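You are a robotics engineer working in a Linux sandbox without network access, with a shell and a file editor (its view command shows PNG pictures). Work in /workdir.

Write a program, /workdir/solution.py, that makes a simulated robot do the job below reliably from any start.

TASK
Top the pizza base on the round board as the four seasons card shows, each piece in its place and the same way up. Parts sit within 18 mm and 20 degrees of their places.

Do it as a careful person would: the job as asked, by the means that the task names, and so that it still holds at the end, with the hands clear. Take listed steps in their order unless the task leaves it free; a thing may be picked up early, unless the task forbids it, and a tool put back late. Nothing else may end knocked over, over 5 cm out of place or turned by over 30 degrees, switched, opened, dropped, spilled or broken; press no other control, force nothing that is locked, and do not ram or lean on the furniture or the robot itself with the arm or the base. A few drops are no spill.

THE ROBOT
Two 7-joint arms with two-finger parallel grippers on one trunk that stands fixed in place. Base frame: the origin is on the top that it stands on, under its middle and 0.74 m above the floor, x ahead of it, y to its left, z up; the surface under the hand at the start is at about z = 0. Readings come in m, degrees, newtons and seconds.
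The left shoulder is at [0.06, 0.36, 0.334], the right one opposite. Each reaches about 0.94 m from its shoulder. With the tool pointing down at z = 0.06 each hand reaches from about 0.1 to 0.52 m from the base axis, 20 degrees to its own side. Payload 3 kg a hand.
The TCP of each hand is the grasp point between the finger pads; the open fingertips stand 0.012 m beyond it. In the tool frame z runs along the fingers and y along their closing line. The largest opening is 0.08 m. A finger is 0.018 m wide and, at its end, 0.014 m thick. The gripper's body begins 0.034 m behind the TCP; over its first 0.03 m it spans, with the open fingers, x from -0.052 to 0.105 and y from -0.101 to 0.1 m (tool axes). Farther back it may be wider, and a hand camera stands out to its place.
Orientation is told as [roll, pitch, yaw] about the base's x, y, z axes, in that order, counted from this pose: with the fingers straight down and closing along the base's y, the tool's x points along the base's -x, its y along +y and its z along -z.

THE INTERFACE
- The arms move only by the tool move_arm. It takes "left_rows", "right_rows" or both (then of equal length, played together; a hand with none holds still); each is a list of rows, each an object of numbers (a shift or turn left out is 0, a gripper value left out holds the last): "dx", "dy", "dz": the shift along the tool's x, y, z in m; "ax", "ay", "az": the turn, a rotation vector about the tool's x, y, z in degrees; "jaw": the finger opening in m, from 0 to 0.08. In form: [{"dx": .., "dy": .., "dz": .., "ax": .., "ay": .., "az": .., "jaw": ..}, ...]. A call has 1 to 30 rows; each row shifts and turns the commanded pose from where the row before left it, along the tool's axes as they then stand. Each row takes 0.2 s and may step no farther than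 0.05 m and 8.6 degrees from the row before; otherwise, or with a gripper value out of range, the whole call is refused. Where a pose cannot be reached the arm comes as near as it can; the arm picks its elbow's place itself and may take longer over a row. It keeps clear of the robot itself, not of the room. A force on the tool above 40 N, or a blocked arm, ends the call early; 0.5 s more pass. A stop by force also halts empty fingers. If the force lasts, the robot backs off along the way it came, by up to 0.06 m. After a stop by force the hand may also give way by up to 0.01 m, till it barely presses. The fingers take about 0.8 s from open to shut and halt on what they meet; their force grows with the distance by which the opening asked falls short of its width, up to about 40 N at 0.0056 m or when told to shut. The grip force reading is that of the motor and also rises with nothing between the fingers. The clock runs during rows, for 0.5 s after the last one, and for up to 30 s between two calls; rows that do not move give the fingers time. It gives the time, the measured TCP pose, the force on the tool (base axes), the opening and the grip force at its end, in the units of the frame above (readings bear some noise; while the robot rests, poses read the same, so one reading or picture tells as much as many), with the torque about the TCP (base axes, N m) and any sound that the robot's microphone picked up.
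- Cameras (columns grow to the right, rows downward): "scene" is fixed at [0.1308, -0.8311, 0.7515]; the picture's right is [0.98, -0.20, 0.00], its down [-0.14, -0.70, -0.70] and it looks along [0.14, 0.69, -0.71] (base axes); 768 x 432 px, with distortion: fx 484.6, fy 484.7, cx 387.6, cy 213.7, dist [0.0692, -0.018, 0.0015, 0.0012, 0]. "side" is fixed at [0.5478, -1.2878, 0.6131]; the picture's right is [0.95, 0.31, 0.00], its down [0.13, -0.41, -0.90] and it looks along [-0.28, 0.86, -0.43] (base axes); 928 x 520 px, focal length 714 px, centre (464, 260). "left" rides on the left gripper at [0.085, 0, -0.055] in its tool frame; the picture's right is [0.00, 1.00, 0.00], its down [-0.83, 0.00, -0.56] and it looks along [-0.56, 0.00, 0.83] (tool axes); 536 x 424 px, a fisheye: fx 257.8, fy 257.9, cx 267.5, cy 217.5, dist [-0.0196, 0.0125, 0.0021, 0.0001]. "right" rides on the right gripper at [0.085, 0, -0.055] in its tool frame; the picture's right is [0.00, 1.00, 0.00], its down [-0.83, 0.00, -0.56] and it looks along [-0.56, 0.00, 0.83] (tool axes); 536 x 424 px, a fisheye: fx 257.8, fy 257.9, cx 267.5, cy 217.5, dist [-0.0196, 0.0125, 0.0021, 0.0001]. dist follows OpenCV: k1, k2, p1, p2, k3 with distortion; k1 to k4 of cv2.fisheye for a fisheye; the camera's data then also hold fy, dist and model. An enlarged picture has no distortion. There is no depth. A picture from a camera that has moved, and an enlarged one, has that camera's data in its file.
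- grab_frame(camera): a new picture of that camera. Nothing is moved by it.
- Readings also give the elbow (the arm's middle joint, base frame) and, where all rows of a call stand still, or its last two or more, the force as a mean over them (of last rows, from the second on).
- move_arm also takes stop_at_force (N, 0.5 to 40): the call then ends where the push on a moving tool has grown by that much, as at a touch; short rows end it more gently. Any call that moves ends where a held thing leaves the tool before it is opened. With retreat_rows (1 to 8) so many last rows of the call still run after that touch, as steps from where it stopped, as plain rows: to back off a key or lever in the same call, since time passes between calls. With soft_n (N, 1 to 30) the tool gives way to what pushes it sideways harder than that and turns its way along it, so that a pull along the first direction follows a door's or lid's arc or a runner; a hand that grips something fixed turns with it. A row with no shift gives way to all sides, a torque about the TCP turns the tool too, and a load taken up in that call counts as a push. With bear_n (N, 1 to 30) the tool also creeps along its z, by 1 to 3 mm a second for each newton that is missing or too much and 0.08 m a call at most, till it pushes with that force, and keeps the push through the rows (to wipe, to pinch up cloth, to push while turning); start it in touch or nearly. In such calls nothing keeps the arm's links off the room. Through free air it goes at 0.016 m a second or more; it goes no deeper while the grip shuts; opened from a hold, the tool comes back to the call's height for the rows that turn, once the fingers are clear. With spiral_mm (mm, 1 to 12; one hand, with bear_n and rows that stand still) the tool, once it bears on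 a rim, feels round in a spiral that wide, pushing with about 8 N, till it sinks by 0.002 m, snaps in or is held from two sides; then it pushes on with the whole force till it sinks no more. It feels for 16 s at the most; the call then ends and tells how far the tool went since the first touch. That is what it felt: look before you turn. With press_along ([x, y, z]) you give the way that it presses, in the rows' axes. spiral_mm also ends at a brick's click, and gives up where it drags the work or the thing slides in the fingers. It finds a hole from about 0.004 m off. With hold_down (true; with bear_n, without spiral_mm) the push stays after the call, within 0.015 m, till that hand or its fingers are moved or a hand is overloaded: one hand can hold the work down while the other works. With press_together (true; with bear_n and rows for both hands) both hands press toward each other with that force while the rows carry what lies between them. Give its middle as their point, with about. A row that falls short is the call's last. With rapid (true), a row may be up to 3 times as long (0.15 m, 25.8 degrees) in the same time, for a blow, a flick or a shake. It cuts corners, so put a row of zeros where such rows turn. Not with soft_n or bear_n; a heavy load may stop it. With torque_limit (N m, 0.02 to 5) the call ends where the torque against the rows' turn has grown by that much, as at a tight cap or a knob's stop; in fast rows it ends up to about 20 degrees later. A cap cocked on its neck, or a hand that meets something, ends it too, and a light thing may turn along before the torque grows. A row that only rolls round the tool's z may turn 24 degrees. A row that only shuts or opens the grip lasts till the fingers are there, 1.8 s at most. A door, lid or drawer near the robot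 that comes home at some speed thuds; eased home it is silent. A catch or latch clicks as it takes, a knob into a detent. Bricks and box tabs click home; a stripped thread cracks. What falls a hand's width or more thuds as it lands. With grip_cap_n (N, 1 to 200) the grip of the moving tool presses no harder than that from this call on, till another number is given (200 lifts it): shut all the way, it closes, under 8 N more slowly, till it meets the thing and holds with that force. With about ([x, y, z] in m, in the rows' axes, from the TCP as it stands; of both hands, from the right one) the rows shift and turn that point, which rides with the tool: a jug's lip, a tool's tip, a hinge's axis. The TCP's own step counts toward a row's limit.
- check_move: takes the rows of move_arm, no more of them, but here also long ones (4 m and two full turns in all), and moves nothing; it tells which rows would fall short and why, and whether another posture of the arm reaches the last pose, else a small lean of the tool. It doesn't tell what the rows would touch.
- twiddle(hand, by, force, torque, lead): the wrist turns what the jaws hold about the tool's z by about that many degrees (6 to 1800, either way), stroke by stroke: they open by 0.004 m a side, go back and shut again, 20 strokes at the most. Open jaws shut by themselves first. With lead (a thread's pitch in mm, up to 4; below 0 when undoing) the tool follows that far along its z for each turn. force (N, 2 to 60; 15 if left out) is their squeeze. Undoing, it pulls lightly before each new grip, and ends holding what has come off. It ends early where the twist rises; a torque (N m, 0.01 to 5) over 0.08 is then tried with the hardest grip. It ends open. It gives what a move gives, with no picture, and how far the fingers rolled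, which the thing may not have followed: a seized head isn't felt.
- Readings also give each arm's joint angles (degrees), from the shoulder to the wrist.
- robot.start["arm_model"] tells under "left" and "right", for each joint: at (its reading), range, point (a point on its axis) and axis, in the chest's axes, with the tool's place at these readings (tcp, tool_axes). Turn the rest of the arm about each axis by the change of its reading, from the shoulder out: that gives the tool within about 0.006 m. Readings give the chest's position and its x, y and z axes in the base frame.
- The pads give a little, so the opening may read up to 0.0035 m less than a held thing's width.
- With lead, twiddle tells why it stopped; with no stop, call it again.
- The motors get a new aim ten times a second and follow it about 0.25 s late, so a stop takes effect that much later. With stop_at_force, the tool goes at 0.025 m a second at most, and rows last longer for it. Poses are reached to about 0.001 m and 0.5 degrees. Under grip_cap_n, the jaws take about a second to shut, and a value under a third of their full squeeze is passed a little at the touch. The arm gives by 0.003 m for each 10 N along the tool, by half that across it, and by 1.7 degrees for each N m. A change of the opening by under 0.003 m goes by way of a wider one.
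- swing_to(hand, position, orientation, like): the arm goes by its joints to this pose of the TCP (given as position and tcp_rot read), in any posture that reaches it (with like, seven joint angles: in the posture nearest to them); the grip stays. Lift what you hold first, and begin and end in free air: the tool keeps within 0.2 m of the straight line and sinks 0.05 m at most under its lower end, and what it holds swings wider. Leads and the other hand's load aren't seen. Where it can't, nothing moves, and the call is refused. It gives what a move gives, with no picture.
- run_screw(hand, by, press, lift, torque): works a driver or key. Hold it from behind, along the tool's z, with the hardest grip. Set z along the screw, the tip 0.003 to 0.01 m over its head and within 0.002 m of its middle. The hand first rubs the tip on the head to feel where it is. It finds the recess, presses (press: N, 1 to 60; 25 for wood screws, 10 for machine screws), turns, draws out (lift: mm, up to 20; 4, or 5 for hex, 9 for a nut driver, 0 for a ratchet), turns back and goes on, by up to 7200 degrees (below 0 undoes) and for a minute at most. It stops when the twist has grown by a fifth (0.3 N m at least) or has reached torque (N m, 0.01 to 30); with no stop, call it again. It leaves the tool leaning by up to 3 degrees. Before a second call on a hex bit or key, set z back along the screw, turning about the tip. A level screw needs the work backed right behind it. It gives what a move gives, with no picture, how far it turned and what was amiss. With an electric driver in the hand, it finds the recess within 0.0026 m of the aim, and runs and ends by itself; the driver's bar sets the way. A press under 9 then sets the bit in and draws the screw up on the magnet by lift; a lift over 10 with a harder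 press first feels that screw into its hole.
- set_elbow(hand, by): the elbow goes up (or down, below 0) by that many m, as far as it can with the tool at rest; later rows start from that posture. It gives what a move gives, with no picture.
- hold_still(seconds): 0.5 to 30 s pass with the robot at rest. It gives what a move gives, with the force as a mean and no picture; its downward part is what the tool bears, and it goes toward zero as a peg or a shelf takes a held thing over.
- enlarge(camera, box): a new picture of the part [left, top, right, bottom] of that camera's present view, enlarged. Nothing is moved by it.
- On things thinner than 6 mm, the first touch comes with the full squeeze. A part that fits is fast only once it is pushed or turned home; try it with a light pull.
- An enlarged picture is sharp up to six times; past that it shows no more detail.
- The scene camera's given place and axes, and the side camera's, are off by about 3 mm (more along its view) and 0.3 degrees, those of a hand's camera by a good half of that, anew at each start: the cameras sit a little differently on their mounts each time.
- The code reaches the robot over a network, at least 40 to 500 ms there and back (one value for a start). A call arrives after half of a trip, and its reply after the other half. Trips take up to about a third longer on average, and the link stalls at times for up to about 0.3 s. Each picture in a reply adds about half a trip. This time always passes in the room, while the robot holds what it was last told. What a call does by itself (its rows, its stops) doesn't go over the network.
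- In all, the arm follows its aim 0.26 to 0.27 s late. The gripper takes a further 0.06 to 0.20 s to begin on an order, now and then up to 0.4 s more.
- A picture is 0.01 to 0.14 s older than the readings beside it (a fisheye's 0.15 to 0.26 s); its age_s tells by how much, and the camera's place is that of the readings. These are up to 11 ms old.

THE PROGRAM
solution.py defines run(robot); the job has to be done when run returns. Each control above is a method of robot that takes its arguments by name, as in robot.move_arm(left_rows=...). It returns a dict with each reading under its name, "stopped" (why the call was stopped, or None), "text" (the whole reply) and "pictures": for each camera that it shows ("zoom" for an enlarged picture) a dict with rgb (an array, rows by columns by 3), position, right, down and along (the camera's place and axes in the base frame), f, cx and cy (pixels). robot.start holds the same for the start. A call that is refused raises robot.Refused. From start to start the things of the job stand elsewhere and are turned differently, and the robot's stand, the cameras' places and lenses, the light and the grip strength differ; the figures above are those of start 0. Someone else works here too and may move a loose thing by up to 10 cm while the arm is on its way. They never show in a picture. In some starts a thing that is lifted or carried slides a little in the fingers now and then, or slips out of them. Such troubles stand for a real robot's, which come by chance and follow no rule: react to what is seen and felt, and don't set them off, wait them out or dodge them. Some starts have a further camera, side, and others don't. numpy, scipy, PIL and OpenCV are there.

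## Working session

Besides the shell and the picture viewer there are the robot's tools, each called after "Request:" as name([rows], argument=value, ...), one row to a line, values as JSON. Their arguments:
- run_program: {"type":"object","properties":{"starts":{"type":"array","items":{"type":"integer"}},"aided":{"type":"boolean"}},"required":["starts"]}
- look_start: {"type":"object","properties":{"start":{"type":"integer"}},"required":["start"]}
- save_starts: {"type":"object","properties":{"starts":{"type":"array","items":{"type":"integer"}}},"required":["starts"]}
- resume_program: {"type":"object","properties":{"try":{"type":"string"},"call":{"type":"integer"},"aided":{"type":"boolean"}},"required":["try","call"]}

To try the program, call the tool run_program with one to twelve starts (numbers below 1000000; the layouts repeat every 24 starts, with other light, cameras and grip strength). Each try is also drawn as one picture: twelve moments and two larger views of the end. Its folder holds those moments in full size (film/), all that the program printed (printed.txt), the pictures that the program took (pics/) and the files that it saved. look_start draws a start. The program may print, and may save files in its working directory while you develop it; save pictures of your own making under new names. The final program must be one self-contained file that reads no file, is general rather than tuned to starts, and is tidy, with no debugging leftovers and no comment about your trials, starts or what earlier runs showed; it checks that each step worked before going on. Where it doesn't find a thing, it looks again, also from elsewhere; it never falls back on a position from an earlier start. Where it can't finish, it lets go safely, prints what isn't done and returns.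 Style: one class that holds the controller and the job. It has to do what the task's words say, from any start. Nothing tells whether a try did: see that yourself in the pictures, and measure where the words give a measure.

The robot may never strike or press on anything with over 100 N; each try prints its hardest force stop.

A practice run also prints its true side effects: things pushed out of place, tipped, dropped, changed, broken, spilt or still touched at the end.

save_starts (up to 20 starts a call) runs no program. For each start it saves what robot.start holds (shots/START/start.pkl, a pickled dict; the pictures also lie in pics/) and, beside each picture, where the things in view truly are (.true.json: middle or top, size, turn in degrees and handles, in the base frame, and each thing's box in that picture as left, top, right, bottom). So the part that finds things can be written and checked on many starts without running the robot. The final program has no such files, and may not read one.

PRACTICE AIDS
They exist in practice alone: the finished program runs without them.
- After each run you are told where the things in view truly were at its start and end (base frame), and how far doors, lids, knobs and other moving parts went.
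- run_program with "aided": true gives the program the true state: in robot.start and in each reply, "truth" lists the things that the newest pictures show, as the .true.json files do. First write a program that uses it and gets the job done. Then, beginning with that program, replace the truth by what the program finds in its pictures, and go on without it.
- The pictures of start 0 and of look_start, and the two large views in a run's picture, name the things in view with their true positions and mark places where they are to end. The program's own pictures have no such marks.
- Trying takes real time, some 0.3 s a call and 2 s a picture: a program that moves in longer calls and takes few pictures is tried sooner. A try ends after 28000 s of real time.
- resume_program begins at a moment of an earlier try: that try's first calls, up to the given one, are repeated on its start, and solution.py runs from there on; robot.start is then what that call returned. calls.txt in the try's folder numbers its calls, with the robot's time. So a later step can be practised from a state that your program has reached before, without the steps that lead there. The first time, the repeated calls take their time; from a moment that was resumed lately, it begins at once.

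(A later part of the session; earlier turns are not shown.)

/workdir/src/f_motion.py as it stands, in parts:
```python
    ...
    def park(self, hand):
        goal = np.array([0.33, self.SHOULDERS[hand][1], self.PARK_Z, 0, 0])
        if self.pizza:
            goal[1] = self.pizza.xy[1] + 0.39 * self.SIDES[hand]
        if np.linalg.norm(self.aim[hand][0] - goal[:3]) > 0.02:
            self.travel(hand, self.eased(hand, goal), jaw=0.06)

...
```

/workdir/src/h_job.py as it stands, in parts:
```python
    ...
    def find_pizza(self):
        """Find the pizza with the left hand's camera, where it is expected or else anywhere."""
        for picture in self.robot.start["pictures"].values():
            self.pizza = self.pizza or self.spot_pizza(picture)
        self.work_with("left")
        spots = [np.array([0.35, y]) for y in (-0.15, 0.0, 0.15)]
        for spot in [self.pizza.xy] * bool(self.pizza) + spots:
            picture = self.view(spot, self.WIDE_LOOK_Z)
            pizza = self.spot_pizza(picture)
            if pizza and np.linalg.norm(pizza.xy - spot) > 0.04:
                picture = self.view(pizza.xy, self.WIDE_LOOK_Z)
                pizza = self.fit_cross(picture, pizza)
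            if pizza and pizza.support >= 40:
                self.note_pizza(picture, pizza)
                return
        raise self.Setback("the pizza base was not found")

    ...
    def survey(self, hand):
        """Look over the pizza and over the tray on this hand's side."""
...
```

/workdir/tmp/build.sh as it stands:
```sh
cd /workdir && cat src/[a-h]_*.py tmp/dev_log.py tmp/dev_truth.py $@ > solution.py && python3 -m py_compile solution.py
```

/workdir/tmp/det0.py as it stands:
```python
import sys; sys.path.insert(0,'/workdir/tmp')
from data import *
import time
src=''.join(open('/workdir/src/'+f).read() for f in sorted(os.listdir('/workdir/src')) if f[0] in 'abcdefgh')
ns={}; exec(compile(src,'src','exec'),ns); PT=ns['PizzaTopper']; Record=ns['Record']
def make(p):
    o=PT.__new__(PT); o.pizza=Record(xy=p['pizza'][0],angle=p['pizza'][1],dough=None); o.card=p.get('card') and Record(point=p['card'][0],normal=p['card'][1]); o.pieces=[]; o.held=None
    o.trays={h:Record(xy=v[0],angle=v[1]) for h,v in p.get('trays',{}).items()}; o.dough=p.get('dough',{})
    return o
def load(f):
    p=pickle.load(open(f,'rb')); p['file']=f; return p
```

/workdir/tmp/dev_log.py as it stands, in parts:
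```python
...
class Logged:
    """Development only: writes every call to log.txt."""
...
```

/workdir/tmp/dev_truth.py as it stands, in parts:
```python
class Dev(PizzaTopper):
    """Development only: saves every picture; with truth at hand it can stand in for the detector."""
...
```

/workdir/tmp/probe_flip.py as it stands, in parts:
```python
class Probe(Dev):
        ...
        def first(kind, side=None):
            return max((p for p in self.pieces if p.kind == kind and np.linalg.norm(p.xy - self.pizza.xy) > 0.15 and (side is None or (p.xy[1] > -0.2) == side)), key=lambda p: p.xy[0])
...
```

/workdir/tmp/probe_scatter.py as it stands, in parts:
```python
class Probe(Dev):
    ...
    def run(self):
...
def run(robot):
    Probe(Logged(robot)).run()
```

```bash
cd /workdir && cat src/e_pieces.py; cat tmp/dev_log.py tmp/dev_truth.py; cat tmp/score.py
```

```text
    # ------------------------------------------------------------------ seeing the pieces

    def find_rounds(self, picture):
        """Points behind which the picture shows a closed outline of about a topping's size."""
        x, y, reach = picture["position"] + (0, 0, 0.02)
        ground = self.at_height(self.grid((x - reach, x + reach), (y - reach, y + reach), 0.001), 0.022)
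        colours, seen = self.sample(picture, ground)
        tones = cv2.GaussianBlur(self.tones(colours), (0, 0), 1.0)
        slopes = np.stack([cv2.Sobel(tones, -1, *order, scale=1 / 8) for order in ((0, 1), (1, 0))], -1)
        radii, angles = range(10, 21, 2), range(0, 180, 15)
        rings = np.zeros((len(radii), *seen.shape), np.float32)
        for angle in angles:
            axes = np.float32(self.turn(angle))
            across, along = np.moveaxis(np.linalg.norm(slopes @ axes, axis=2), -1, 0)
            edge = cv2.dilate((across - 0.5 * along) * seen, np.ones((3, 3), np.uint8))
            edge = np.log(np.clip(edge, 0.015, 0.4) / 0.015)
            for ring, radius in zip(rings, radii):
                shift = np.rint(radius * axes[:, 0]).astype(int)
                ring += np.roll(edge, shift, (0, 1)) + np.roll(edge, -shift, (0, 1))
        score = cv2.GaussianBlur(rings.max(0) / (2 * len(angles)), (0, 0), 1.0)
        return ground[(score == cv2.dilate(score, np.ones((17, 17), np.uint8))) & (score > 0.8) & seen]

    def fit_outline(self, picture, point, kind, look):
        """Slide a topping's outline over the picture near a point, to where the tones change
        most across it and least along it."""
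        shape, camera = self.KINDS[kind], picture["position"]
        slope = (point - camera)[:2] / (camera[2] - point[2])
        floor = self.floor_under(point[:2])
        fit = Record(xy=camera[:2] + slope * (camera[2] - floor - look.waist), angle=0.0, floor=floor)
        normals, tangents = np.moveaxis([self.turn(angle) for angle in range(0, 360, 12)], -1, 0)
        probes = 0.0012 * np.array([normals, -normals, tangents, -tangents])
        for reach, turns in ((0.0075, np.arange(0, 180, 30)), (0.0025, np.arange(-24, 25, 4))):
            middles = fit.xy + self.grid((-reach, reach * 1.1), (-reach, reach * 1.1), reach / 5).reshape(-1, 2)
            fit.sharpness = -1.0
            for angle in fit.angle + turns if shape.long > shape.short else [0.0]:
                axes = self.turn(angle) * (shape.long, shape.short)
                outline = normals @ (axes @ axes.T + look.bulge ** 2 * np.outer(slope, slope))
                outline /= np.sqrt((outline * normals).sum(1, keepdims=True))
                points = middles[:, None] + (outline + probes).reshape(-1, 2)
                colours, seen = self.sample(picture, self.at_height(points, floor + look.waist))
                outer, inner, ahead, behind = np.split(self.tones(colours), 4, axis=1)
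                edge = np.linalg.norm(outer - inner, axis=-1) - np.linalg.norm(ahead - behind, axis=-1)
                sharpness = np.log(np.maximum(edge, 0.02) / 0.02).mean(1)
                best = sharpness.argmax()
                if sharpness[best] > fit.sharpness:
                    fit.xy, fit.angle, fit.sharpness = middles[best], self.wrap(angle), sharpness[best]
                    fit.whole = seen[best].mean() > 0.8
        return fit

    def read_face(self, picture, middle, size):
        """What a round top shows: its tones and how blotchy they are; how strongly specks, a light
        boss or a dark hole stand out; and how rough it is near its rim, next to near its middle."""
        def tones_at(points):
            tones = self.tones(self.sample(picture, middle + self.at_height(points, 0.0))[0])
            return tones, tones[..., 2] - tones[..., 0] / 2

        patch = self.grid((-0.018, 0.0181), (-0.018, 0.0181), 0.0006)
        radius = np.linalg.norm(patch, axis=-1)
        tones, green = tones_at(patch)
        face = Record(tones=np.median(tones[radius < 0.75 * size], axis=0))
        face.blotches = np.percentile(np.linalg.norm((tones - face.tones)[radius < 0.85 * size, :2], axis=-1), 90)
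        fine = cv2.GaussianBlur(green, (0, 0), 1.2) - cv2.GaussianBlur(green, (0, 0), 3.5)
        peaks = fine[(fine == cv2.dilate(fine, np.ones((3, 3), np.uint8))) & (radius < 0.0115)]
        face.specks = np.sort(np.r_[peaks, np.zeros(6)])[-6]
        dot, ring = radius < 0.003, (radius > 0.006) & (radius < 0.009)
        coarse = cv2.filter2D(tones[..., 2], -1, np.float32(dot / dot.sum() - ring / ring.sum()))
        face.boss, face.hole = coarse[radius < 0.008].max(), -coarse[radius < 0.005].min()

        def roughness(radii, step):
            green = tones_at(np.array([np.outer(radii, self.turn(angle)[0]) for angle in range(0, 360, 12)]))[1]
            return np.abs(green - (np.roll(green, step, 0) + np.roll(green, -step, 0)) / 2)

        face.rough_rim = (np.median(roughness((0.010, 0.011, 0.012), 1))
                          / (roughness(np.arange(3, 8) / 1000, 2).mean() + 0.003))
        return face

    @staticmethod
    def bears_marks(face, kind, flipped):
        """Sausage has fat up to its rim, a cut tomato seeds in its middle, and a mushroom's underside
        a light stalk. Cheese and a mushroom's top are plain, and no topping has a hole."""
        if kind == "olive":
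            return True
        if kind == "mushroom" and not flipped:
            return face.boss > max(0.37, face.hole) and face.blotches < 0.3
        if kind == "sausage":
            return face.specks > 0.06 and face.rough_rim > 0.4 and face.hole < 0.25 and face.blotches < 0.38
        if kind == "tomato":
            return (face.specks > 0.08 and face.rough_rim < 0.4 if flipped else face.specks < 0.1) and face.hole < 0.25
        return face.specks < 0.06 and face.boss < 0.37 and face.hole < 0.18 and face.blotches < 0.2

    def tone_misfit(self, picture, look, tones):
        """How far tones are from a look's, in its spreads. What lies in shade looks a little warmer."""
        excess = tones - self.dough.get(picture["hand"], self.pizza.dough) - look.tones
        return (excess + np.minimum(excess[..., 2:], 0) * (0.1, 0.15, 0)) / look.spread

    def identify(self, picture, point, kind, flipped):
        """The piece of this kind that lies this way up near a point, or None.
        Less is asked of it where such a piece is known to lie."""
        look = self.LOOKS[kind, flipped]
        around = self.at_height(point[:2] + self.grid((-0.008, 0.0081), (-0.008, 0.0081), 0.002), point[2])
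        tones = cv2.blur(self.tones(self.sample(picture, around)[0]), (3, 3))
        if np.percentile(np.abs(self.tone_misfit(picture, look, tones)).max(-1), 25) > 1.3:
            return None
        fit = self.fit_outline(picture, point, kind, look)
        known = any(piece.kind == kind and np.linalg.norm(piece.xy - fit.xy) < 0.012 for piece in self.pieces)
        if fit.sharpness < look.edge - 0.15 * known:
            return None
        face = self.read_face(picture, np.r_[fit.xy, fit.floor + max(look.waist, 0.009)], self.KINDS[kind].short)
        misfit = self.tone_misfit(picture, look, face.tones)
        if np.abs(misfit).max() > 1 + 0.4 * known or not self.bears_marks(face, kind, flipped):
            return None
        return Record(kind=kind, flipped=float(flipped), merit=fit.sharpness - misfit @ misfit / 2 + 0.7 * known,
                      missed=0, tries=0, **vars(fit))

    def spot_pieces(self, picture):
        """The toppings that a picture shows whole. Of two readings of the same thing the better one counts."""
        camera, found, pieces = picture["position"], [], []
        for point in self.find_rounds(picture):
            behind_card = self.card and (point - self.card.point) @ self.card.normal < 0.01
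            if not behind_card and np.linalg.norm((point - camera)[:2]) < 1.1 * (camera[2] - point[2]):
                found += [self.identify(picture, point, *look) for look in self.LOOKS]
        for piece in sorted(filter(None, found), key=lambda piece: -piece.merit):
            if all(np.linalg.norm(piece.xy - other.xy) > 0.02 for other in pieces):
                pieces.append(piece)
        return [piece for piece in pieces if piece.whole]

    def in_plain_view(self, picture, piece):
        """Whether the picture would show a piece there whole, and not from too far aside."""
        camera = picture["position"]
        around = self.at_height(piece.xy + self.grid((-0.018, 0.02), (-0.018, 0.02), 0.018), piece.floor + 0.012)
        return bool(np.linalg.norm(piece.xy - camera[:2]) < 0.8 * (camera[2] - piece.floor)
                    and self.project(picture, around)[2].all())



import pickle, sys
class Logged:
    """Development only: writes every call to log.txt."""
    def __init__(self, robot):
        self._r = robot; self.start = robot.start; self.Refused = robot.Refused; self.n = 0
        self.f = open('log.txt', 'w')
    def __getattr__(self, name):
        fn = getattr(self._r, name)
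        def call(**kw):
            self.n += 1
            fr = sys._getframe(1); chain = []
            while fr and len(chain) < 4:
                chain.append(fr.f_code.co_name); fr = fr.f_back
            try:
                out = fn(**kw)
            except self._r.Refused as e:
                self.f.write('%d %s REFUSED %s\n' % (self.n, name, e)); self.f.flush(); raise
            self.last = out
            line = '%d %s %s' % (self.n, name, '<'.join(chain))
            hands = [h for h in ('left', 'right') if h + '_rows' in kw or kw.get('hand') == h]
            if 't' in out: line += ' t=%.1f' % out['t']
            for h in hands:
                if h + '_position' in out:
                    line += ' %s rows=%d pos=%s rot=%s F=%s gap=%.4f g=%.1f q=%s' % (h, len(kw.get(h + '_rows', [])), out[h + '_position'], out[h + '_tcp_rot'], out[h + '_contact_force'], out[h + '_finger_gap'], out[h + '_grip_force'], [round(a) for a in out[h + '_joint angles']])
            line += ' ' + str({k: v for k, v in kw.items() if not k.endswith('rows')})
            if out.get('stopped'): line += ' STOP ' + str(out['stopped'])
            if name == 'check_move': line += ' ' + out['text'][:200]
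            snd = [l for l in out.get('text', '').split('\n') if 'sound' in l.lower() or 'thud' in l.lower()]
            if snd: line += ' SOUND ' + str(snd)
            self.f.write(line + '\n'); self.f.flush()
            return out
        return call


class Dev(PizzaTopper):
    """Development only: saves every picture; with truth at hand it can stand in for the detector."""
    n = 0
    USE_TRUTH = False
    def snap(self, hand):
        p = super().snap(hand)
        p['truth'] = self.robot.last.get('truth'); p['gap'] = self.gap(hand)
        p['pizza'] = self.pizza and (self.pizza.xy, self.pizza.angle)
        p['card'] = self.card and (self.card.point, self.card.normal)
        p['trays'] = {h: (t.xy, t.angle) for h, t in self.trays.items()}
        p['dough'] = dict(self.dough); p['by'] = sys._getframe(1).f_code.co_name
        self.n += 1
        pickle.dump(p, open('p%03d.pkl' % self.n, 'wb'))
        self.robot.f.write('   picture %d\n' % self.n)
        return p
    def spot_pieces(self, picture):
        if not self.USE_TRUTH:
            out = super().spot_pieces(picture)
        else:
            T = picture['truth']; T = T['things'] if isinstance(T, dict) else T
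            out = []
            for t in T:
                kind = [k for k in self.KINDS if k in t['name']][0]
                xy = np.array(t['centre'][:2])
                if t['foot_top_z'][0] > 0.04: continue
                out.append(Record(kind=kind, xy=xy, floor=self.floor_under(xy), angle=self.wrap(t['yaw']), missed=0, tries=0,
                                  flipped=float(t['tilt'] > 90 and kind in ('tomato', 'mushroom'))))
        self.robot.f.write('   sees ' + ' '.join('%s%s(%.0f,%.0f%s)' % (p.kind[:4], '!' * (p.flipped > .4), *p.xy * 1000, ',%.0f' % p.angle if p.kind == 'olive' else '') for p in out) + '\n')
        return out
    def take(self, plan):
        self.robot.f.write('   PLAN %s %s %s ' % (plan.piece.kind, plan.hand, plan.origin.round(3)) + ' '.join('%s %.3g' % (k, getattr(plan, k)) for k in ('cost', 'lean', 'hold', 'take_yaw', 'lay_yaw', 'lay_z')) + '\n')
        super().take(plan)
    def recover(self):
        self.robot.f.write('   RECOVER %s\n' % (sys.exc_info()[1],))
        super().recover()

def run(robot):
    Dev(Logged(robot)).run()
# scores aided runs from the truth beside the last pictures; lists setbacks and detector errors
from det0 import *
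P={'mozzarella':[(a*32,b*32) for a in(1,-1) for b in(1,-1)]}
for k,(a,b) in dict(olive=(1,1),sausage=(1,-1),mushroom=(-1,1),tomato=(-1,-1)).items(): P[k]=[(a*x,b*y) for x,y in((86,26),(63.5,63.5),(26,86))]
import re
for d in sorted(d for pat in sys.argv[1:] for d in glob.glob('/workdir/runs/'+pat)):
    fs=sorted(glob.glob(d+'/p[0-9]*.pkl')); log=open(d+'/log.txt').read()
    L=[load(f) for f in fs[-6:]]; T=max((things(p) for p in L[::-1]),key=len); line=''
    if T:
        c,a=L[-1]['pizza']; worst=0; ang=0
        for k,pl in P.items():
            for q in pl:
                goal=c+PT.turn(a)@np.array(q)/1000; t=min((t for t in T if t['kind']==k),key=lambda t:np.linalg.norm(t['centre'][:2]-goal),default=None)
                if t is None: worst=999; continue
                worst=max(worst,np.linalg.norm(t['centre'][:2]-goal)*1000)
                if k=='olive': ang=max(ang,abs(PT.wrap(t['yaw']-90-a)))
        line='n=%d worst %.1f mm, olive %.0f deg, tilt %.0f, pizza %s %.1f'%(len(T),worst,ang,max(t['tilt'] for t in T),(c*1000).round(),a)
    print(os.path.basename(d),line,'| pics',len(fs),'plans',log.count('PLAN'),"touches",log.count("STOP"),'sounds',log.count('SOUND'),re.findall('RECOVER (.*)',log))
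```

```bash
cd /workdir && python3 - <<'E'
p='src/h_job.py'; s=open(p).read()
s=s.replace("for spot in [self.pizza.xy] * bool(self.pizza) + spots:","for spot in ([self.pizza.xy] if self.pizza else []) + spots:")
open(p,'w').write(s)
p='src/f_motion.py'; s=open(p).read()
old='''        goal = np.array([0.33, self.SHOULDERS[hand][1], self.PARK_Z, 0, 0])
        if self.pizza:
            goal[1] = self.pizza.xy[1] + 0.39 * self.SIDES[hand]
'''
new='''        side = self.SIDES[hand]
        goal = np.array([0.33, self.pizza.xy[1] + 0.39 * side if self.pizza else 0.55 * side, self.PARK_Z, 0, 0])
'''
assert old in s
open(p,'w').write(s.replace(old,new))
E
sh tmp/build.sh && echo ok
```

```text
ok
```

Request:
resume_program(try="019_start102", call=261, aided=true)

```text
refused: try: one of 033_start1012, 033_start112, 033_start123, 033_start102, 034_start71, 034_start41, 035_start71, 035_start41, 035_start1012, 036_start71, 036_start1012, 037_start102
```

```bash
cd /workdir && ls runs | tail -20; tail -5 runs/037_start102/calls.txt; ls tmp/*.py; grep -l scatter tmp/*.py
```

```text
030_start220
030_start221
030_start222
030_start223
032_start112
032_start71
033_start1012
033_start102
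033_start112
033_start123
033_start41
033_start71
034_start41
034_start71
035_start1012
035_start41
035_start71
036_start1012
036_start71
037_start102
258 485.3 s grab_frame
259 487.2 s move_arm
260 487.4 s grab_frame
261 489.5 s move_arm
262 491.7 s move_arm
tmp/base.py
tmp/c1.py
tmp/c10.py
tmp/c11.py
tmp/c2.py
tmp/c3.py
tmp/c4.py
tmp/c5.py
tmp/c6.py
tmp/c7.py
tmp/c8.py
tmp/c9.py
tmp/cam.py
tmp/data.py
tmp/det0.py
tmp/dev_log.py
tmp/dev_truth.py
tmp/e1.py
tmp/e2.py
tmp/e3.py
tmp/grips.py
tmp/mont.py
tmp/mstat.py
tmp/plans.py
tmp/prep.py
tmp/probe_flip.py
tmp/probe_jaw.py
tmp/probe_mozz.py
tmp/probe_mozz2.py
tmp/probe_saus.py
tmp/probe_scatter.py
tmp/probe_wedge.py
tmp/score.py
tmp/show.py
tmp/t1.py
tmp/t10.py
tmp/t11.py
tmp/t12.py
tmp/t13.py
tmp/t14.py
tmp/t15.py
tmp/t16.py
tmp/t2.py
tmp/t3.py
tmp/t4.py
tmp/t5.py
tmp/t6.py
tmp/t7.py
tmp/t8.py
tmp/t9.py
tmp/zerr.py
```

Request:
resume_program(try="037_start102", call=261, aided=true)

```text
start 102: the program ran to its end; ended at 1232 s after 354 calls; force stops 0; side effects: none; picture: runs/038_start102/film.png
truly, at the start (base frame, m): mozzarella slice middle [0.261, -0.46, 0.015], turned -94.0 degrees; sausage slice middle [0.327, -0.465, 0.014], turned -57.0 degrees; sausage slice middle [0.393, -0.47, 0.014], turned -20.0 degrees; sausage slice middle [0.459, -0.475, 0.014], turned 17.0 degrees; mozzarella slice middle [0.277, 0.107, 0.015], turned -31.0 degrees; black olive middle [0.343, 0.105, 0.017], turned 6.0 degrees; black olive middle [0.409, 0.104, 0.017], turned 43.0 degrees; black olive middle [0.475, 0.102, 0.017], turned 80.0 degrees; mozzarella slice middle [0.272, 0.043, 0.015], turned 29.0 degrees; mushroom cap middle [0.338, 0.042, 0.016], turned 66.0 degrees; mushroom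 cap middle [0.404, 0.04, 0.016], turned 103.0 degrees; mushroom cap middle [0.47, 0.038, 0.016], turned 140.0 degrees; mozzarella slice middle [0.269, -0.396, 0.015], turned 86.0 degrees; tomato half middle [0.335, -0.401, 0.016], turned 123.0 degrees; tomato half middle [0.401, -0.406, 0.016], turned 160.0 degrees; tomato half middle [0.466, -0.411, 0.016], turned -163.0 degrees
truly, at the end (base frame, m): mozzarella slice middle [0.39, -0.154, 0.027], turned -51.0 degrees; sausage slice middle [0.385, -0.273, 0.026], turned 39.0 degrees; sausage slice middle [0.42, -0.25, 0.026], turned 88.0 degrees; sausage slice middle [0.444, -0.217, 0.026], turned -151.0 degrees; mozzarella slice middle [0.324, -0.219, 0.027], turned -36.0 degrees; black olive middle [0.44, -0.16, 0.029], turned -93.0 degrees; black olive middle [0.381, -0.105, 0.029], turned 94.0 degrees; black olive middle [0.42, -0.121, 0.029], turned -90.0 degrees; mozzarella slice middle [0.323, -0.158, 0.027], turned -5.0 degrees; mushroom cap middle [0.268, -0.16, 0.028], turned 75.0 degrees; mushroom cap middle [0.294, -0.129, 0.028], turned 71.0 degrees; mushroom cap middle [0.327, -0.102, 0.028], turned 49.0 degrees; mozzarella slice middle [0.389, -0.223, 0.027], turned 50.0 degrees; tomato half middle [0.269, -0.217, 0.028], turned 137.0 degrees; tomato half middle [0.329, -0.274, 0.028], turned 127.0 degrees; tomato half middle [0.294, -0.249, 0.028], turned 77.0 degrees
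Setback: the sausage is no longer under the hand.
Setback: something is in the way of the mushroom.
All 16 pieces lie in their places.
```

View /workdir/runs/038_start102/film.png

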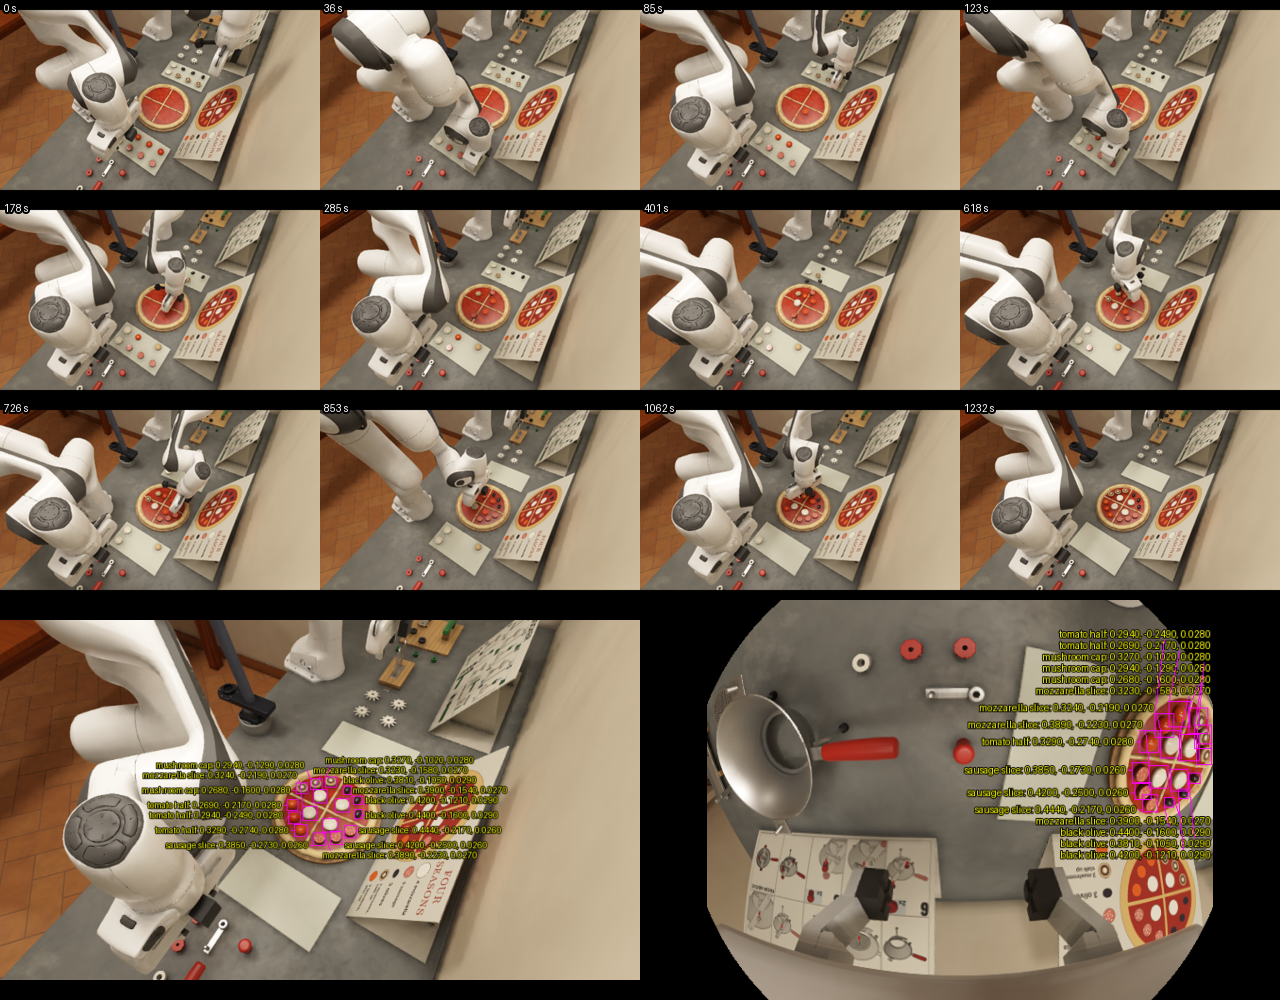

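```bash
cd /workdir && grep -E "PLAN|RECOVER|turn_over.*STOP|SOUND" runs/038_start102/log.txt | cut -c1-200; grep -c turn_over runs/038_start102/log.txt; cat tmp/probe_scatter.py; cd tmp; python3 score.py '038*'
```

```text
   PLAN mozzarella right [ 0.327 -0.196] cost 2.7 lean 6 hold 0.002 take_yaw 0 lay_yaw 0 lay_z 0.026
   PLAN sausage left [ 0.349 -0.272] cost 0.773 lean 0 hold 0.002 take_yaw -80 lay_yaw -36 lay_z 0.0225
   PLAN sausage left [ 0.366 -0.098] cost 5.19 lean 6 hold 0.00459 take_yaw -92 lay_yaw 12 lay_z 0.026
   RECOVER the sausage is no longer under the hand
   PLAN sausage left [ 0.366 -0.097] cost 5.8 lean 0 hold 0.006 take_yaw -120 lay_yaw 12 lay_z 0.0265
   PLAN sausage right [ 0.323 -0.465] cost 3.49 lean 6 hold 0.0034 take_yaw -16 lay_yaw 80 lay_z 0.026
   PLAN olive left [0.368 0.007] cost 3.2 lean 18 hold 0.00262 take_yaw 16 lay_yaw -89 lay_z 0.0231
   PLAN olive left [ 0.294 -0.025] cost 9.35 lean 18 hold 0.00572 take_yaw -42 lay_yaw 3.72 lay_z 0.0293
   PLAN olive left [0.343 0.103] cost 4.02 lean 6 hold 0.0049 take_yaw 4 lay_yaw -93.2 lay_z 0.0263
   PLAN mushroom left [ 0.274 -0.199] cost 2.75 lean 18 hold 0.002 take_yaw 0 lay_yaw -64 lay_z 0.0225
   RECOVER something is in the way of the mushroom
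   PLAN mushroom left [ 0.3   -0.142] cost 0 lean 0 hold 0.002 take_yaw 0 lay_yaw 0 lay_z 0.0225
   PLAN mushroom right [ 0.272 -0.199] cost 3.86 lean 18 hold 0.0037 take_yaw 0 lay_yaw 4 lay_z 0.026
   PLAN mushroom right [ 0.44  -0.399] cost 0 lean 0 hold 0.002 take_yaw 0 lay_yaw 0 lay_z 0.0105
   PLAN tomato right [ 0.39  -0.226] cost 2.49 lean 18 hold 0.002 take_yaw -40 lay_yaw -36 lay_z 0.0225
   PLAN mozzarella right [ 0.266 -0.398] cost 5.32 lean 24 hold 0.002 take_yaw -8 lay_yaw -44 lay_z 0.0225
   PLAN tomato left [ 0.34  -0.142] cost 5.32 lean 0 hold 0.006 take_yaw -28 lay_yaw -12 lay_z 0.0265
   PLAN mozzarella left [0.273 0.04 ] cost 2.44 lean 0 hold 0.002 take_yaw 0 lay_yaw -36 lay_z 0.026
   PLAN tomato right [ 0.397 -0.151] cost 2.45 lean 18 hold 0.002 take_yaw 48 lay_yaw 44 lay_z 0.0225
   PLAN mozzarella right [ 0.259 -0.462] cost 4.94 lean 24 hold 0.002 take_yaw -4 lay_yaw 40 lay_z 0.0225
40

class Probe(Dev):
    USE_TRUTH = True
    def run(self):
        self.find_pizza(); self.read_card()
        for hand in self.SIDES: self.survey(hand)
        rng = np.random.default_rng(int(abs(self.robot.start['pictures']['scene']['position'][0]) * 1e6))
        def free_spot(hand):
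            s = self.SIDES[hand]
            for _ in range(200):
                zone = rng.integers(4)
                if zone == 0: xy = self.pizza.xy + self.turn(rng.uniform(0, 360)) @ (rng.uniform(0.02, 0.105), 0)
                elif zone == 1: xy = self.pizza.xy + (rng.uniform(-0.08, 0.1), s * rng.uniform(0.16, 0.21))
                elif zone == 2: xy = self.pizza.xy + (rng.uniform(-0.07, 0.11), s * rng.uniform(0.2, 0.345))
                else: xy = self.pizza.xy + self.turn(rng.uniform(0, 360)) @ (rng.uniform(0.04, 0.095), 0)
                r = np.linalg.norm(xy - self.pizza.xy)
                if not 0.11 < r < 0.168 and min(np.linalg.norm(p.xy - xy) for p in self.pieces) > 0.042: return xy
        jobs = [('tomato', 1), ('mushroom', 1), ('tomato', 1), ('mushroom', 1), ('sausage', 0), ('sausage', 0), ('mozzarella', 0), ('mozzarella', 0), ('olive', 0), ('olive', 0), ('tomato', 0), ('mushroom', 0)]
        for kind, flip in jobs:
            try:
                piece = max((p for p in self.pieces if p.kind == kind and not p.flipped and p.floor == self.TRAY_Z), key=lambda p: p.xy[0] + rng.uniform(0, 0.1))
                hand = 'left' if piece.xy[1] > self.pizza.xy[1] else 'right'
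                last = self.OTHER[hand] if flip else hand
                goal = free_spot(last); angle = rng.uniform(-50, 50)
                self.work_with(hand)
                plan = self.plan_transfer(hand, piece, piece.xy if flip else goal, angle)
                taker = self.plan_transfer(last, Record(kind=kind, xy=goal, angle=0.0, floor=self.floor_under(goal)), goal, 0.0)
                if np.inf in (plan.cost, taker.cost): continue
                self.take(plan)
                if flip: self.turn_over(taker)
                plan = self.held
                self.lower(self.grip_pose(goal, plan.lay_z, plan.lay_yaw, plan.lean)); self.let_go()
                self.look(goal, self.CLOSE_LOOK_Z, plan.lay_yaw)
                self.travel(last, self.grip_pose(goal, self.floor_under(goal) + 0.035, plan.lay_yaw, plan.lean), jaw=plan.opening, rest=2); self.snap(last)
            except self.Setback as e:
                print('Setback', e)
                with suppress(self.Setback): self.recover()
        for hand in self.SIDES:
            self.survey(hand)
            for aside in (0.04, 0.18, 0.32):
                for ahead in (-0.12, 0.0, 0.11):
                    try: self.look(self.pizza.xy + (ahead, aside * self.SIDES[hand]), 0.15, -20 * self.SIDES[hand])
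                    except self.Setback as e: print('grid', hand, aside, ahead, e)
        self.park(self.hand)
        print('calls', self.robot.n)

def run(robot):
    Probe(Logged(robot)).run()
038_start102 n=16 worst 6.1 mm, olive 4 deg, tilt 0, pizza [ 356. -191.] 0.4 | pics 86 plans 18 touches 9 sounds 0 ['the sausage is no longer under the hand', 'something is in the way of the mushroom']
```

```bash
cd /workdir && python3 - <<'E'
s=open('tmp/probe_scatter.py').read()
a=s.index("        for hand in self.SIDES:\n            self.survey(hand)\n            for aside")
b=s.index("        self.park(self.hand)")
s=s[:a]+s[b:]
s=s.replace("    Probe(Logged(robot)).run()\n","""    L = Logged(robot); first = Probe(L); first.run()
    L.start = dict(first.state, pictures={})
    L.f.write('   ===== SECOND PART\\n'); print('second part')
    second = Dev(L); second.n = first.n; second.run()
""")
open('tmp/probe_scatter2.py','w').write(s)
E
tail -12 tmp/probe_scatter2.py; sh tmp/build.sh tmp/probe_scatter2.py && echo built
```

```text
                self.travel(last, self.grip_pose(goal, self.floor_under(goal) + 0.035, plan.lay_yaw, plan.lean), jaw=plan.opening, rest=2); self.snap(last)
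            except self.Setback as e:
                print('Setback', e)
                with suppress(self.Setback): self.recover()
        self.park(self.hand)
        print('calls', self.robot.n)

def run(robot):
    L = Logged(robot); first = Probe(L); first.run()
    L.start = dict(first.state, pictures={})
    L.f.write('   ===== SECOND PART\n'); print('second part')
    second = Dev(L); second.n = first.n; second.run()
built
```

Request:
run_program(starts=[107,112,123,137,141,152], aided=true)

```text
start 107: the program ran to its end; ended at 1393 s after 752 calls; force stops 0; side effects: none; picture: runs/039_start107/film.png
truly, at the start (base frame, m): mozzarella slice middle [0.257, -0.49, 0.015], turned -87.0 degrees; sausage slice middle [0.323, -0.487, 0.014], turned -50.0 degrees; sausage slice middle [0.389, -0.484, 0.014], turned -13.0 degrees; sausage slice middle [0.455, -0.481, 0.014], turned 24.0 degrees; mozzarella slice middle [0.232, 0.116, 0.015], turned -35.0 degrees; black olive middle [0.297, 0.11, 0.017], turned 2.0 degrees; black olive middle [0.363, 0.103, 0.017], turned 39.0 degrees; black olive middle [0.429, 0.097, 0.017], turned 76.0 degrees; mozzarella slice middle [0.223, 0.052, 0.015], turned 25.0 degrees; mushroom cap middle [0.288, 0.046, 0.016], turned 62.0 degrees; mushroom cap middle [0.354, 0.04, 0.016], turned 99.0 degrees; mushroom cap middle [0.42, 0.034, 0.016], turned 136.0 degrees; mozzarella slice middle [0.257, -0.426, 0.015], turned 93.0 degrees; tomato half middle [0.323, -0.423, 0.016], turned 130.0 degrees; tomato half middle [0.389, -0.42, 0.016], turned 167.0 degrees; tomato half middle [0.455, -0.417, 0.016], turned -156.0 degrees
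truly, at the end (base frame, m): mozzarella slice middle [0.394, -0.227, 0.027], turned -41.0 degrees; sausage slice middle [0.393, -0.276, 0.026], turned 98.0 degrees; sausage slice middle [0.447, -0.214, 0.026], turned 37.0 degrees; sausage slice middle [0.428, -0.253, 0.026], turned 124.0 degrees; mozzarella slice middle [0.328, -0.227, 0.027], turned 35.0 degrees; black olive middle [0.424, -0.124, 0.029], turned -87.0 degrees; black olive middle [0.446, -0.163, 0.029], turned -90.0 degrees; black olive middle [0.385, -0.103, 0.029], turned 94.0 degrees; mozzarella slice middle [0.393, -0.158, 0.027], turned 51.0 degrees; mushroom cap middle [0.333, -0.104, 0.028], turned -32.0 degrees; mushroom cap middle [0.303, -0.133, 0.028], turned -138.0 degrees; mushroom cap middle [0.411, -0.374, 0.013], turned -136.0 degrees; mozzarella slice middle [0.325, -0.159, 0.027], turned 149.0 degrees; tomato half middle [0.338, -0.28, 0.028], turned 76.0 degrees; tomato half middle [0.274, -0.22, 0.028], turned 139.0 degrees; tomato half middle [0.299, -0.257, 0.028], turned -56.0 degrees
calls 216
second part
Setback: the fingers met something above the sausage.
Setback: the fingers met something above the sausage.
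Setback: the fingers met something above the sausage.
Setback: the fingers met something above the olive.
Setback: something is in the way of the mozzarella.
Setback: the fingers met something above the mushroom.
Setback: the fingers met something above the mushroom.
Setback: the fingers met something above the mushroom.
Setback: the fingers met something above the mushroom.
Setback: the fingers met something above the mushroom.
Setback: the fingers met something above the mushroom.
Setback: the fingers met something above the mushroom.
Setback: the fingers met something above the mushroom.
Setback: the fingers met something above the mushroom.
Setback: the fingers met something above the mushroom.
Setback: the fingers met something above the tomato.
Setback: the tomato could not be turned over.
Setback: the tomato slipped from the fingers.
Setback: the fingers met something above the tomato.
Setback: the tomato slipped from the fingers.
Setback: the tomato is not where it was seen.
Not done: places still lack mushroom.

start 112: the program ran to its end; ended at 1121 s after 560 calls; force stops 0; side effects: seasons mozzarella0 broken; picture: runs/039_start112/film.png
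truly, at the start (base frame, m): mozzarella slice middle [0.24, -0.456, 0.015], turned -96.0 degrees; sausage slice middle [0.306, -0.463, 0.014], turned -59.0 degrees; sausage slice middle [0.372, -0.47, 0.014], turned -22.0 degrees; sausage slice middle [0.437, -0.477, 0.014], turned 15.0 degrees; mozzarella slice middle [0.254, 0.114, 0.015], turned -34.0 degrees; black olive middle [0.32, 0.11, 0.017], turned 3.0 degrees; black olive middle [0.386, 0.106, 0.017], turned 40.0 degrees; black olive middle [0.452, 0.102, 0.017], turned 77.0 degrees; mozzarella slice middle [0.247, 0.05, 0.015], turned 26.0 degrees; mushroom cap middle [0.313, 0.046, 0.016], turned 63.0 degrees; mushroom cap middle [0.379, 0.042, 0.016], turned 100.0 degrees; mushroom cap middle [0.445, 0.038, 0.016], turned 137.0 degrees; mozzarella slice middle [0.25, -0.393, 0.015], turned 84.0 degrees; tomato half middle [0.316, -0.4, 0.016], turned 121.0 degrees; tomato half middle [0.381, -0.406, 0.016], turned 158.0 degrees; tomato half middle [0.447, -0.413, 0.016], turned -165.0 degrees
truly, at the end (base frame, m): mozzarella slice middle [0.387, -0.218, 0.027], turned -132.0 degrees; sausage slice middle [0.445, -0.212, 0.026], turned -47.0 degrees; sausage slice middle [0.382, -0.272, 0.026], turned 50.0 degrees; sausage slice middle [0.417, -0.255, 0.026], turned -33.0 degrees; mozzarella slice middle [0.387, -0.156, 0.027], turned 7.0 degrees; black olive middle [0.443, -0.159, 0.029], turned -90.0 degrees; black olive middle [0.385, -0.094, 0.029], turned -88.0 degrees; black olive middle [0.423, -0.123, 0.029], turned -91.0 degrees; mozzarella slice middle [0.324, -0.218, 0.027], turned -141.0 degrees; mushroom cap middle [0.328, -0.101, 0.028], turned -164.0 degrees; mushroom cap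 middle [0.267, -0.162, 0.028], turned -68.0 degrees; mushroom cap middle [0.296, -0.122, 0.028], turned 60.0 degrees; mozzarella slice middle [0.322, -0.151, 0.027], turned -176.0 degrees; tomato half middle [0.329, -0.271, 0.028], turned 122.0 degrees; tomato half middle [0.292, -0.245, 0.028], turned -118.0 degrees; tomato half middle [0.273, -0.21, 0.028], turned -163.0 degrees
calls 220
second part
Setback: the mozzarella is not where it was seen.
Setback: the mushroom is no longer under the hand.
Setback: the mushroom slipped from the fingers.
All 16 pieces lie in their places.

start 123: the program ran to its end; ended at 1686 s after 776 calls; force stops 0; side effects: none; picture: runs/039_start123/film.png
truly, at the start (base frame, m): mozzarella slice middle [0.24, -0.484, 0.015], turned -82.0 degrees; sausage slice middle [0.306, -0.475, 0.014], turned -45.0 degrees; sausage slice middle [0.371, -0.466, 0.014], turned -8.0 degrees; sausage slice middle [0.437, -0.457, 0.014], turned 29.0 degrees; mozzarella slice middle [0.277, 0.115, 0.015], turned -35.0 degrees; black olive middle [0.343, 0.109, 0.017], turned 2.0 degrees; black olive middle [0.409, 0.104, 0.017], turned 39.0 degrees; black olive middle [0.474, 0.098, 0.017], turned 76.0 degrees; mozzarella slice middle [0.269, 0.052, 0.015], turned 25.0 degrees; mushroom cap middle [0.334, 0.046, 0.016], turned 62.0 degrees; mushroom cap middle [0.4, 0.04, 0.016], turned 99.0 degrees; mushroom cap middle [0.466, 0.035, 0.016], turned 136.0 degrees; mozzarella slice middle [0.235, -0.42, 0.015], turned 98.0 degrees; tomato half middle [0.3, -0.411, 0.016], turned 135.0 degrees; tomato half middle [0.365, -0.402, 0.016], turned 172.0 degrees; tomato half middle [0.431, -0.393, 0.016], turned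 -151.0 degrees
truly, at the end (base frame, m): mozzarella slice middle [0.394, -0.218, 0.027], turned -120.0 degrees; sausage slice middle [0.391, -0.272, 0.026], turned -89.0 degrees; sausage slice middle [0.427, -0.249, 0.026], turned -23.0 degrees; sausage slice middle [0.448, -0.212, 0.026], turned 47.0 degrees; mozzarella slice middle [0.323, -0.157, 0.027], turned -179.0 degrees; black olive middle [0.449, -0.158, 0.029], turned 89.0 degrees; black olive middle [0.423, -0.122, 0.029], turned 89.0 degrees; black olive middle [0.386, -0.098, 0.029], turned -86.0 degrees; mozzarella slice middle [0.396, -0.152, 0.027], turned 71.0 degrees; mushroom cap middle [0.33, -0.101, 0.028], turned -36.0 degrees; mushroom cap middle [0.271, -0.163, 0.028], turned 106.0 degrees; mushroom cap middle [0.296, -0.126, 0.028], turned 84.0 degrees; mozzarella slice middle [0.33, -0.221, 0.027], turned 73.0 degrees; tomato half middle [0.276, -0.217, 0.028], turned 80.0 degrees; tomato half middle [0.301, -0.253, 0.028], turned -145.0 degrees; tomato half middle [0.287, 0.0, 0.009], turned -174.0 degrees
calls 220
second part
Setback: the fingers did not close well on the olive.
Setback: the mushroom slipped from the fingers.
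Setback: the tomato could not be turned over.
Setback: the tomato could not be turned over.
Setback: the tomato could not be turned over.
Setback: the fingers met something above the tomato.
Setback: the tomato could not be turned over.
Setback: the tomato could not be turned over.
Setback: the tomato could not be turned over.
Setback: the tomato could not be turned over.
Setback: the tomato could not be turned over.
Setback: the tomato could not be turned over.
Not done: places still lack tomato.

start 137: the program ran to its end; ended at 1089 s after 549 calls; force stops 0; side effects: none; picture: runs/039_start137/film.png
truly, at the start (base frame, m): mozzarella slice middle [0.242, -0.465, 0.015], turned -88.0 degrees; sausage slice middle [0.308, -0.463, 0.014], turned -51.0 degrees; sausage slice middle [0.374, -0.461, 0.014], turned -14.0 degrees; sausage slice middle [0.44, -0.459, 0.014], turned 23.0 degrees; mozzarella slice middle [0.19, 0.116, 0.015], turned -33.0 degrees; black olive middle [0.256, 0.112, 0.017], turned 4.0 degrees; black olive middle [0.322, 0.109, 0.017], turned 41.0 degrees; black olive middle [0.388, 0.105, 0.017], turned 78.0 degrees; mozzarella slice middle [0.183, 0.052, 0.015], turned 27.0 degrees; mushroom cap middle [0.249, 0.049, 0.016], turned 64.0 degrees; mushroom cap middle [0.315, 0.045, 0.016], turned 101.0 degrees; mushroom cap middle [0.381, 0.041, 0.016], turned 138.0 degrees; mozzarella slice middle [0.243, -0.401, 0.015], turned 92.0 degrees; tomato half middle [0.309, -0.399, 0.016], turned 129.0 degrees; tomato half middle [0.375, -0.397, 0.016], turned 166.0 degrees; tomato half middle [0.441, -0.395, 0.016], turned -157.0 degrees
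truly, at the end (base frame, m): mozzarella slice middle [0.385, -0.219, 0.027], turned -127.0 degrees; sausage slice middle [0.387, -0.273, 0.026], turned 25.0 degrees; sausage slice middle [0.445, -0.214, 0.026], turned 67.0 degrees; sausage slice middle [0.42, -0.253, 0.026], turned 159.0 degrees; mozzarella slice middle [0.326, -0.155, 0.027], turned -27.0 degrees; black olive middle [0.385, -0.1, 0.029], turned -93.0 degrees; black olive middle [0.443, -0.162, 0.029], turned 85.0 degrees; black olive middle [0.418, -0.128, 0.029], turned 86.0 degrees; mozzarella slice middle [0.326, -0.219, 0.027], turned 38.0 degrees; mushroom cap middle [0.329, -0.093, 0.028], turned 95.0 degrees; mushroom cap middle [0.271, -0.162, 0.028], turned 131.0 degrees; mushroom cap middle [0.296, -0.127, 0.028], turned 58.0 degrees; mozzarella slice middle [0.392, -0.154, 0.027], turned 89.0 degrees; tomato half middle [0.329, -0.277, 0.028], turned -146.0 degrees; tomato half middle [0.27, -0.213, 0.028], turned 166.0 degrees; tomato half middle [0.294, -0.248, 0.028], turned -149.0 degrees
Setback the tomato is no longer under the hand
Setback the tomato is no longer under the hand
calls 185
second part
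Setback: the fingers met something above the olive.
Setback: the fingers met something above the mozzarella.
Setback: the fingers met something above the mozzarella.
Setback: something is in the way of the mozzarella.
Setback: the mushroom is not where it was seen.
Setback: the mushroom is no longer under the hand.
Setback: the mushroom is no longer under the hand.
Setback: the mushroom is no longer under the hand.
All 16 pieces lie in their places.

start 141: the program ran to its end; ended at 1208 s after 611 calls; force stops 0; side effects: none; picture: runs/039_start141/film.png
truly, at the start (base frame, m): mozzarella slice middle [0.262, -0.464, 0.015], turned -93.0 degrees; sausage slice middle [0.328, -0.468, 0.014], turned -56.0 degrees; sausage slice middle [0.394, -0.472, 0.014], turned -19.0 degrees; sausage slice middle [0.46, -0.476, 0.014], turned 18.0 degrees; mozzarella slice middle [0.276, 0.109, 0.015], turned -37.0 degrees; black olive middle [0.341, 0.101, 0.017], turned 0.0 degrees; black olive middle [0.407, 0.093, 0.017], turned 37.0 degrees; black olive middle [0.472, 0.086, 0.017], turned 74.0 degrees; mozzarella slice middle [0.265, 0.046, 0.015], turned 23.0 degrees; mushroom cap middle [0.331, 0.038, 0.016], turned 60.0 degrees; mushroom cap middle [0.396, 0.03, 0.016], turned 97.0 degrees; mushroom cap middle [0.462, 0.022, 0.016], turned 134.0 degrees; mozzarella slice middle [0.269, -0.4, 0.015], turned 87.0 degrees; tomato half middle [0.335, -0.404, 0.016], turned 124.0 degrees; tomato half middle [0.401, -0.408, 0.016], turned 161.0 degrees; tomato half middle [0.467, -0.412, 0.016], turned -162.0 degrees
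truly, at the end (base frame, m): mozzarella slice middle [0.387, -0.218, 0.027], turned -99.0 degrees; sausage slice middle [0.422, -0.251, 0.026], turned -36.0 degrees; sausage slice middle [0.385, -0.272, 0.026], turned 168.0 degrees; sausage slice middle [0.445, -0.21, 0.026], turned 22.0 degrees; mozzarella slice middle [0.324, -0.218, 0.027], turned -36.0 degrees; black olive middle [0.444, -0.159, 0.029], turned 86.0 degrees; black olive middle [0.42, -0.12, 0.029], turned -88.0 degrees; black olive middle [0.384, -0.098, 0.029], turned 94.0 degrees; mozzarella slice middle [0.39, -0.151, 0.027], turned 29.0 degrees; mushroom cap middle [0.333, -0.098, 0.028], turned -48.0 degrees; mushroom cap middle [0.292, -0.119, 0.028], turned -38.0 degrees; mushroom cap middle [0.268, -0.16, 0.028], turned 135.0 degrees; mozzarella slice middle [0.322, -0.154, 0.027], turned 108.0 degrees; tomato half middle [0.271, -0.211, 0.028], turned -101.0 degrees; tomato half middle [0.292, -0.249, 0.028], turned -134.0 degrees; tomato half middle [0.33, -0.273, 0.028], turned -56.0 degrees
Setback the mushroom could not be turned over
calls 214
second part
Setback: the sausage is no longer under the hand.
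Setback: the right hand did not get there: out of reach.
Setback: the fingers did not close well on the olive.
Setback: the fingers did not close well on the olive.
Setback: the fingers met something above the mushroom.
Setback: the fingers met something above the mushroom.
Setback: the fingers met something above the mushroom.
Setback: something is in the way of the mozzarella.
All 16 pieces lie in their places.

start 152: the program ran to its end; ended at 1599 s after 772 calls; force stops 0; side effects: none; picture: runs/039_start152/film.png
truly, at the start (base frame, m): mozzarella slice middle [0.283, -0.459, 0.015], turned -90.0 degrees; sausage slice middle [0.349, -0.459, 0.014], turned -53.0 degrees; sausage slice middle [0.415, -0.459, 0.014], turned -16.0 degrees; sausage slice middle [0.481, -0.458, 0.014], turned 21.0 degrees; mozzarella slice middle [0.268, 0.09, 0.015], turned -24.0 degrees; black olive middle [0.334, 0.097, 0.017], turned 13.0 degrees; black olive middle [0.4, 0.104, 0.017], turned 50.0 degrees; black olive middle [0.465, 0.111, 0.017], turned 87.0 degrees; mozzarella slice middle [0.272, 0.026, 0.015], turned 36.0 degrees; mushroom cap middle [0.338, 0.033, 0.016], turned 73.0 degrees; mushroom cap middle [0.403, 0.04, 0.016], turned 110.0 degrees; mushroom cap middle [0.469, 0.047, 0.016], turned 147.0 degrees; mozzarella slice middle [0.286, -0.395, 0.015], turned 90.0 degrees; tomato half middle [0.352, -0.395, 0.016], turned 127.0 degrees; tomato half middle [0.418, -0.395, 0.016], turned 164.0 degrees; tomato half middle [0.484, -0.394, 0.016], turned -159.0 degrees
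truly, at the end (base frame, m): mozzarella slice middle [0.391, -0.218, 0.027], turned -80.0 degrees; sausage slice middle [0.384, -0.27, 0.026], turned 36.0 degrees; sausage slice middle [0.417, -0.247, 0.026], turned -66.0 degrees; sausage slice middle [0.441, -0.213, 0.026], turned 29.0 degrees; mozzarella slice middle [0.322, -0.152, 0.027], turned -24.0 degrees; black olive middle [0.385, -0.099, 0.029], turned -89.0 degrees; black olive middle [0.443, -0.158, 0.029], turned 85.0 degrees; black olive middle [0.421, -0.117, 0.029], turned -88.0 degrees; mozzarella slice middle [0.385, -0.152, 0.027], turned -18.0 degrees; mushroom cap middle [0.266, -0.16, 0.028], turned 85.0 degrees; mushroom cap middle [0.293, -0.12, 0.028], turned 68.0 degrees; mushroom cap middle [0.328, -0.099, 0.028], turned -56.0 degrees; mozzarella slice middle [0.324, -0.219, 0.027], turned 110.0 degrees; tomato half middle [0.327, -0.271, 0.028], turned 99.0 degrees; tomato half middle [0.27, -0.211, 0.028], turned -69.0 degrees; tomato half middle [0.289, -0.249, 0.028], turned 118.0 degrees
calls 218
second part
Setback: the olive slipped from the fingers.
Setback: the fingers did not close well on the olive.
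Setback: the fingers did not close well on the olive.
Setback: the fingers did not close well on the olive.
Setback: the fingers did not close well on the olive.
Setback: the olive slipped from the fingers.
Setback: the fingers did not close well on the olive.
Setback: the tomato could not be turned over.
Setback: the tomato could not be turned over.
Setback: the fingers met something above the tomato.
Setback: the tomato could not be turned over.
Setback: the fingers met something above the tomato.
Setback: the fingers met something above the tomato.
Setback: the tomato is no longer under the hand.
Setback: the fingers met something above the tomato.
Setback: the tomato slipped from the fingers.
Setback: the fingers met something above the olive.
All 16 pieces lie in their places.
```

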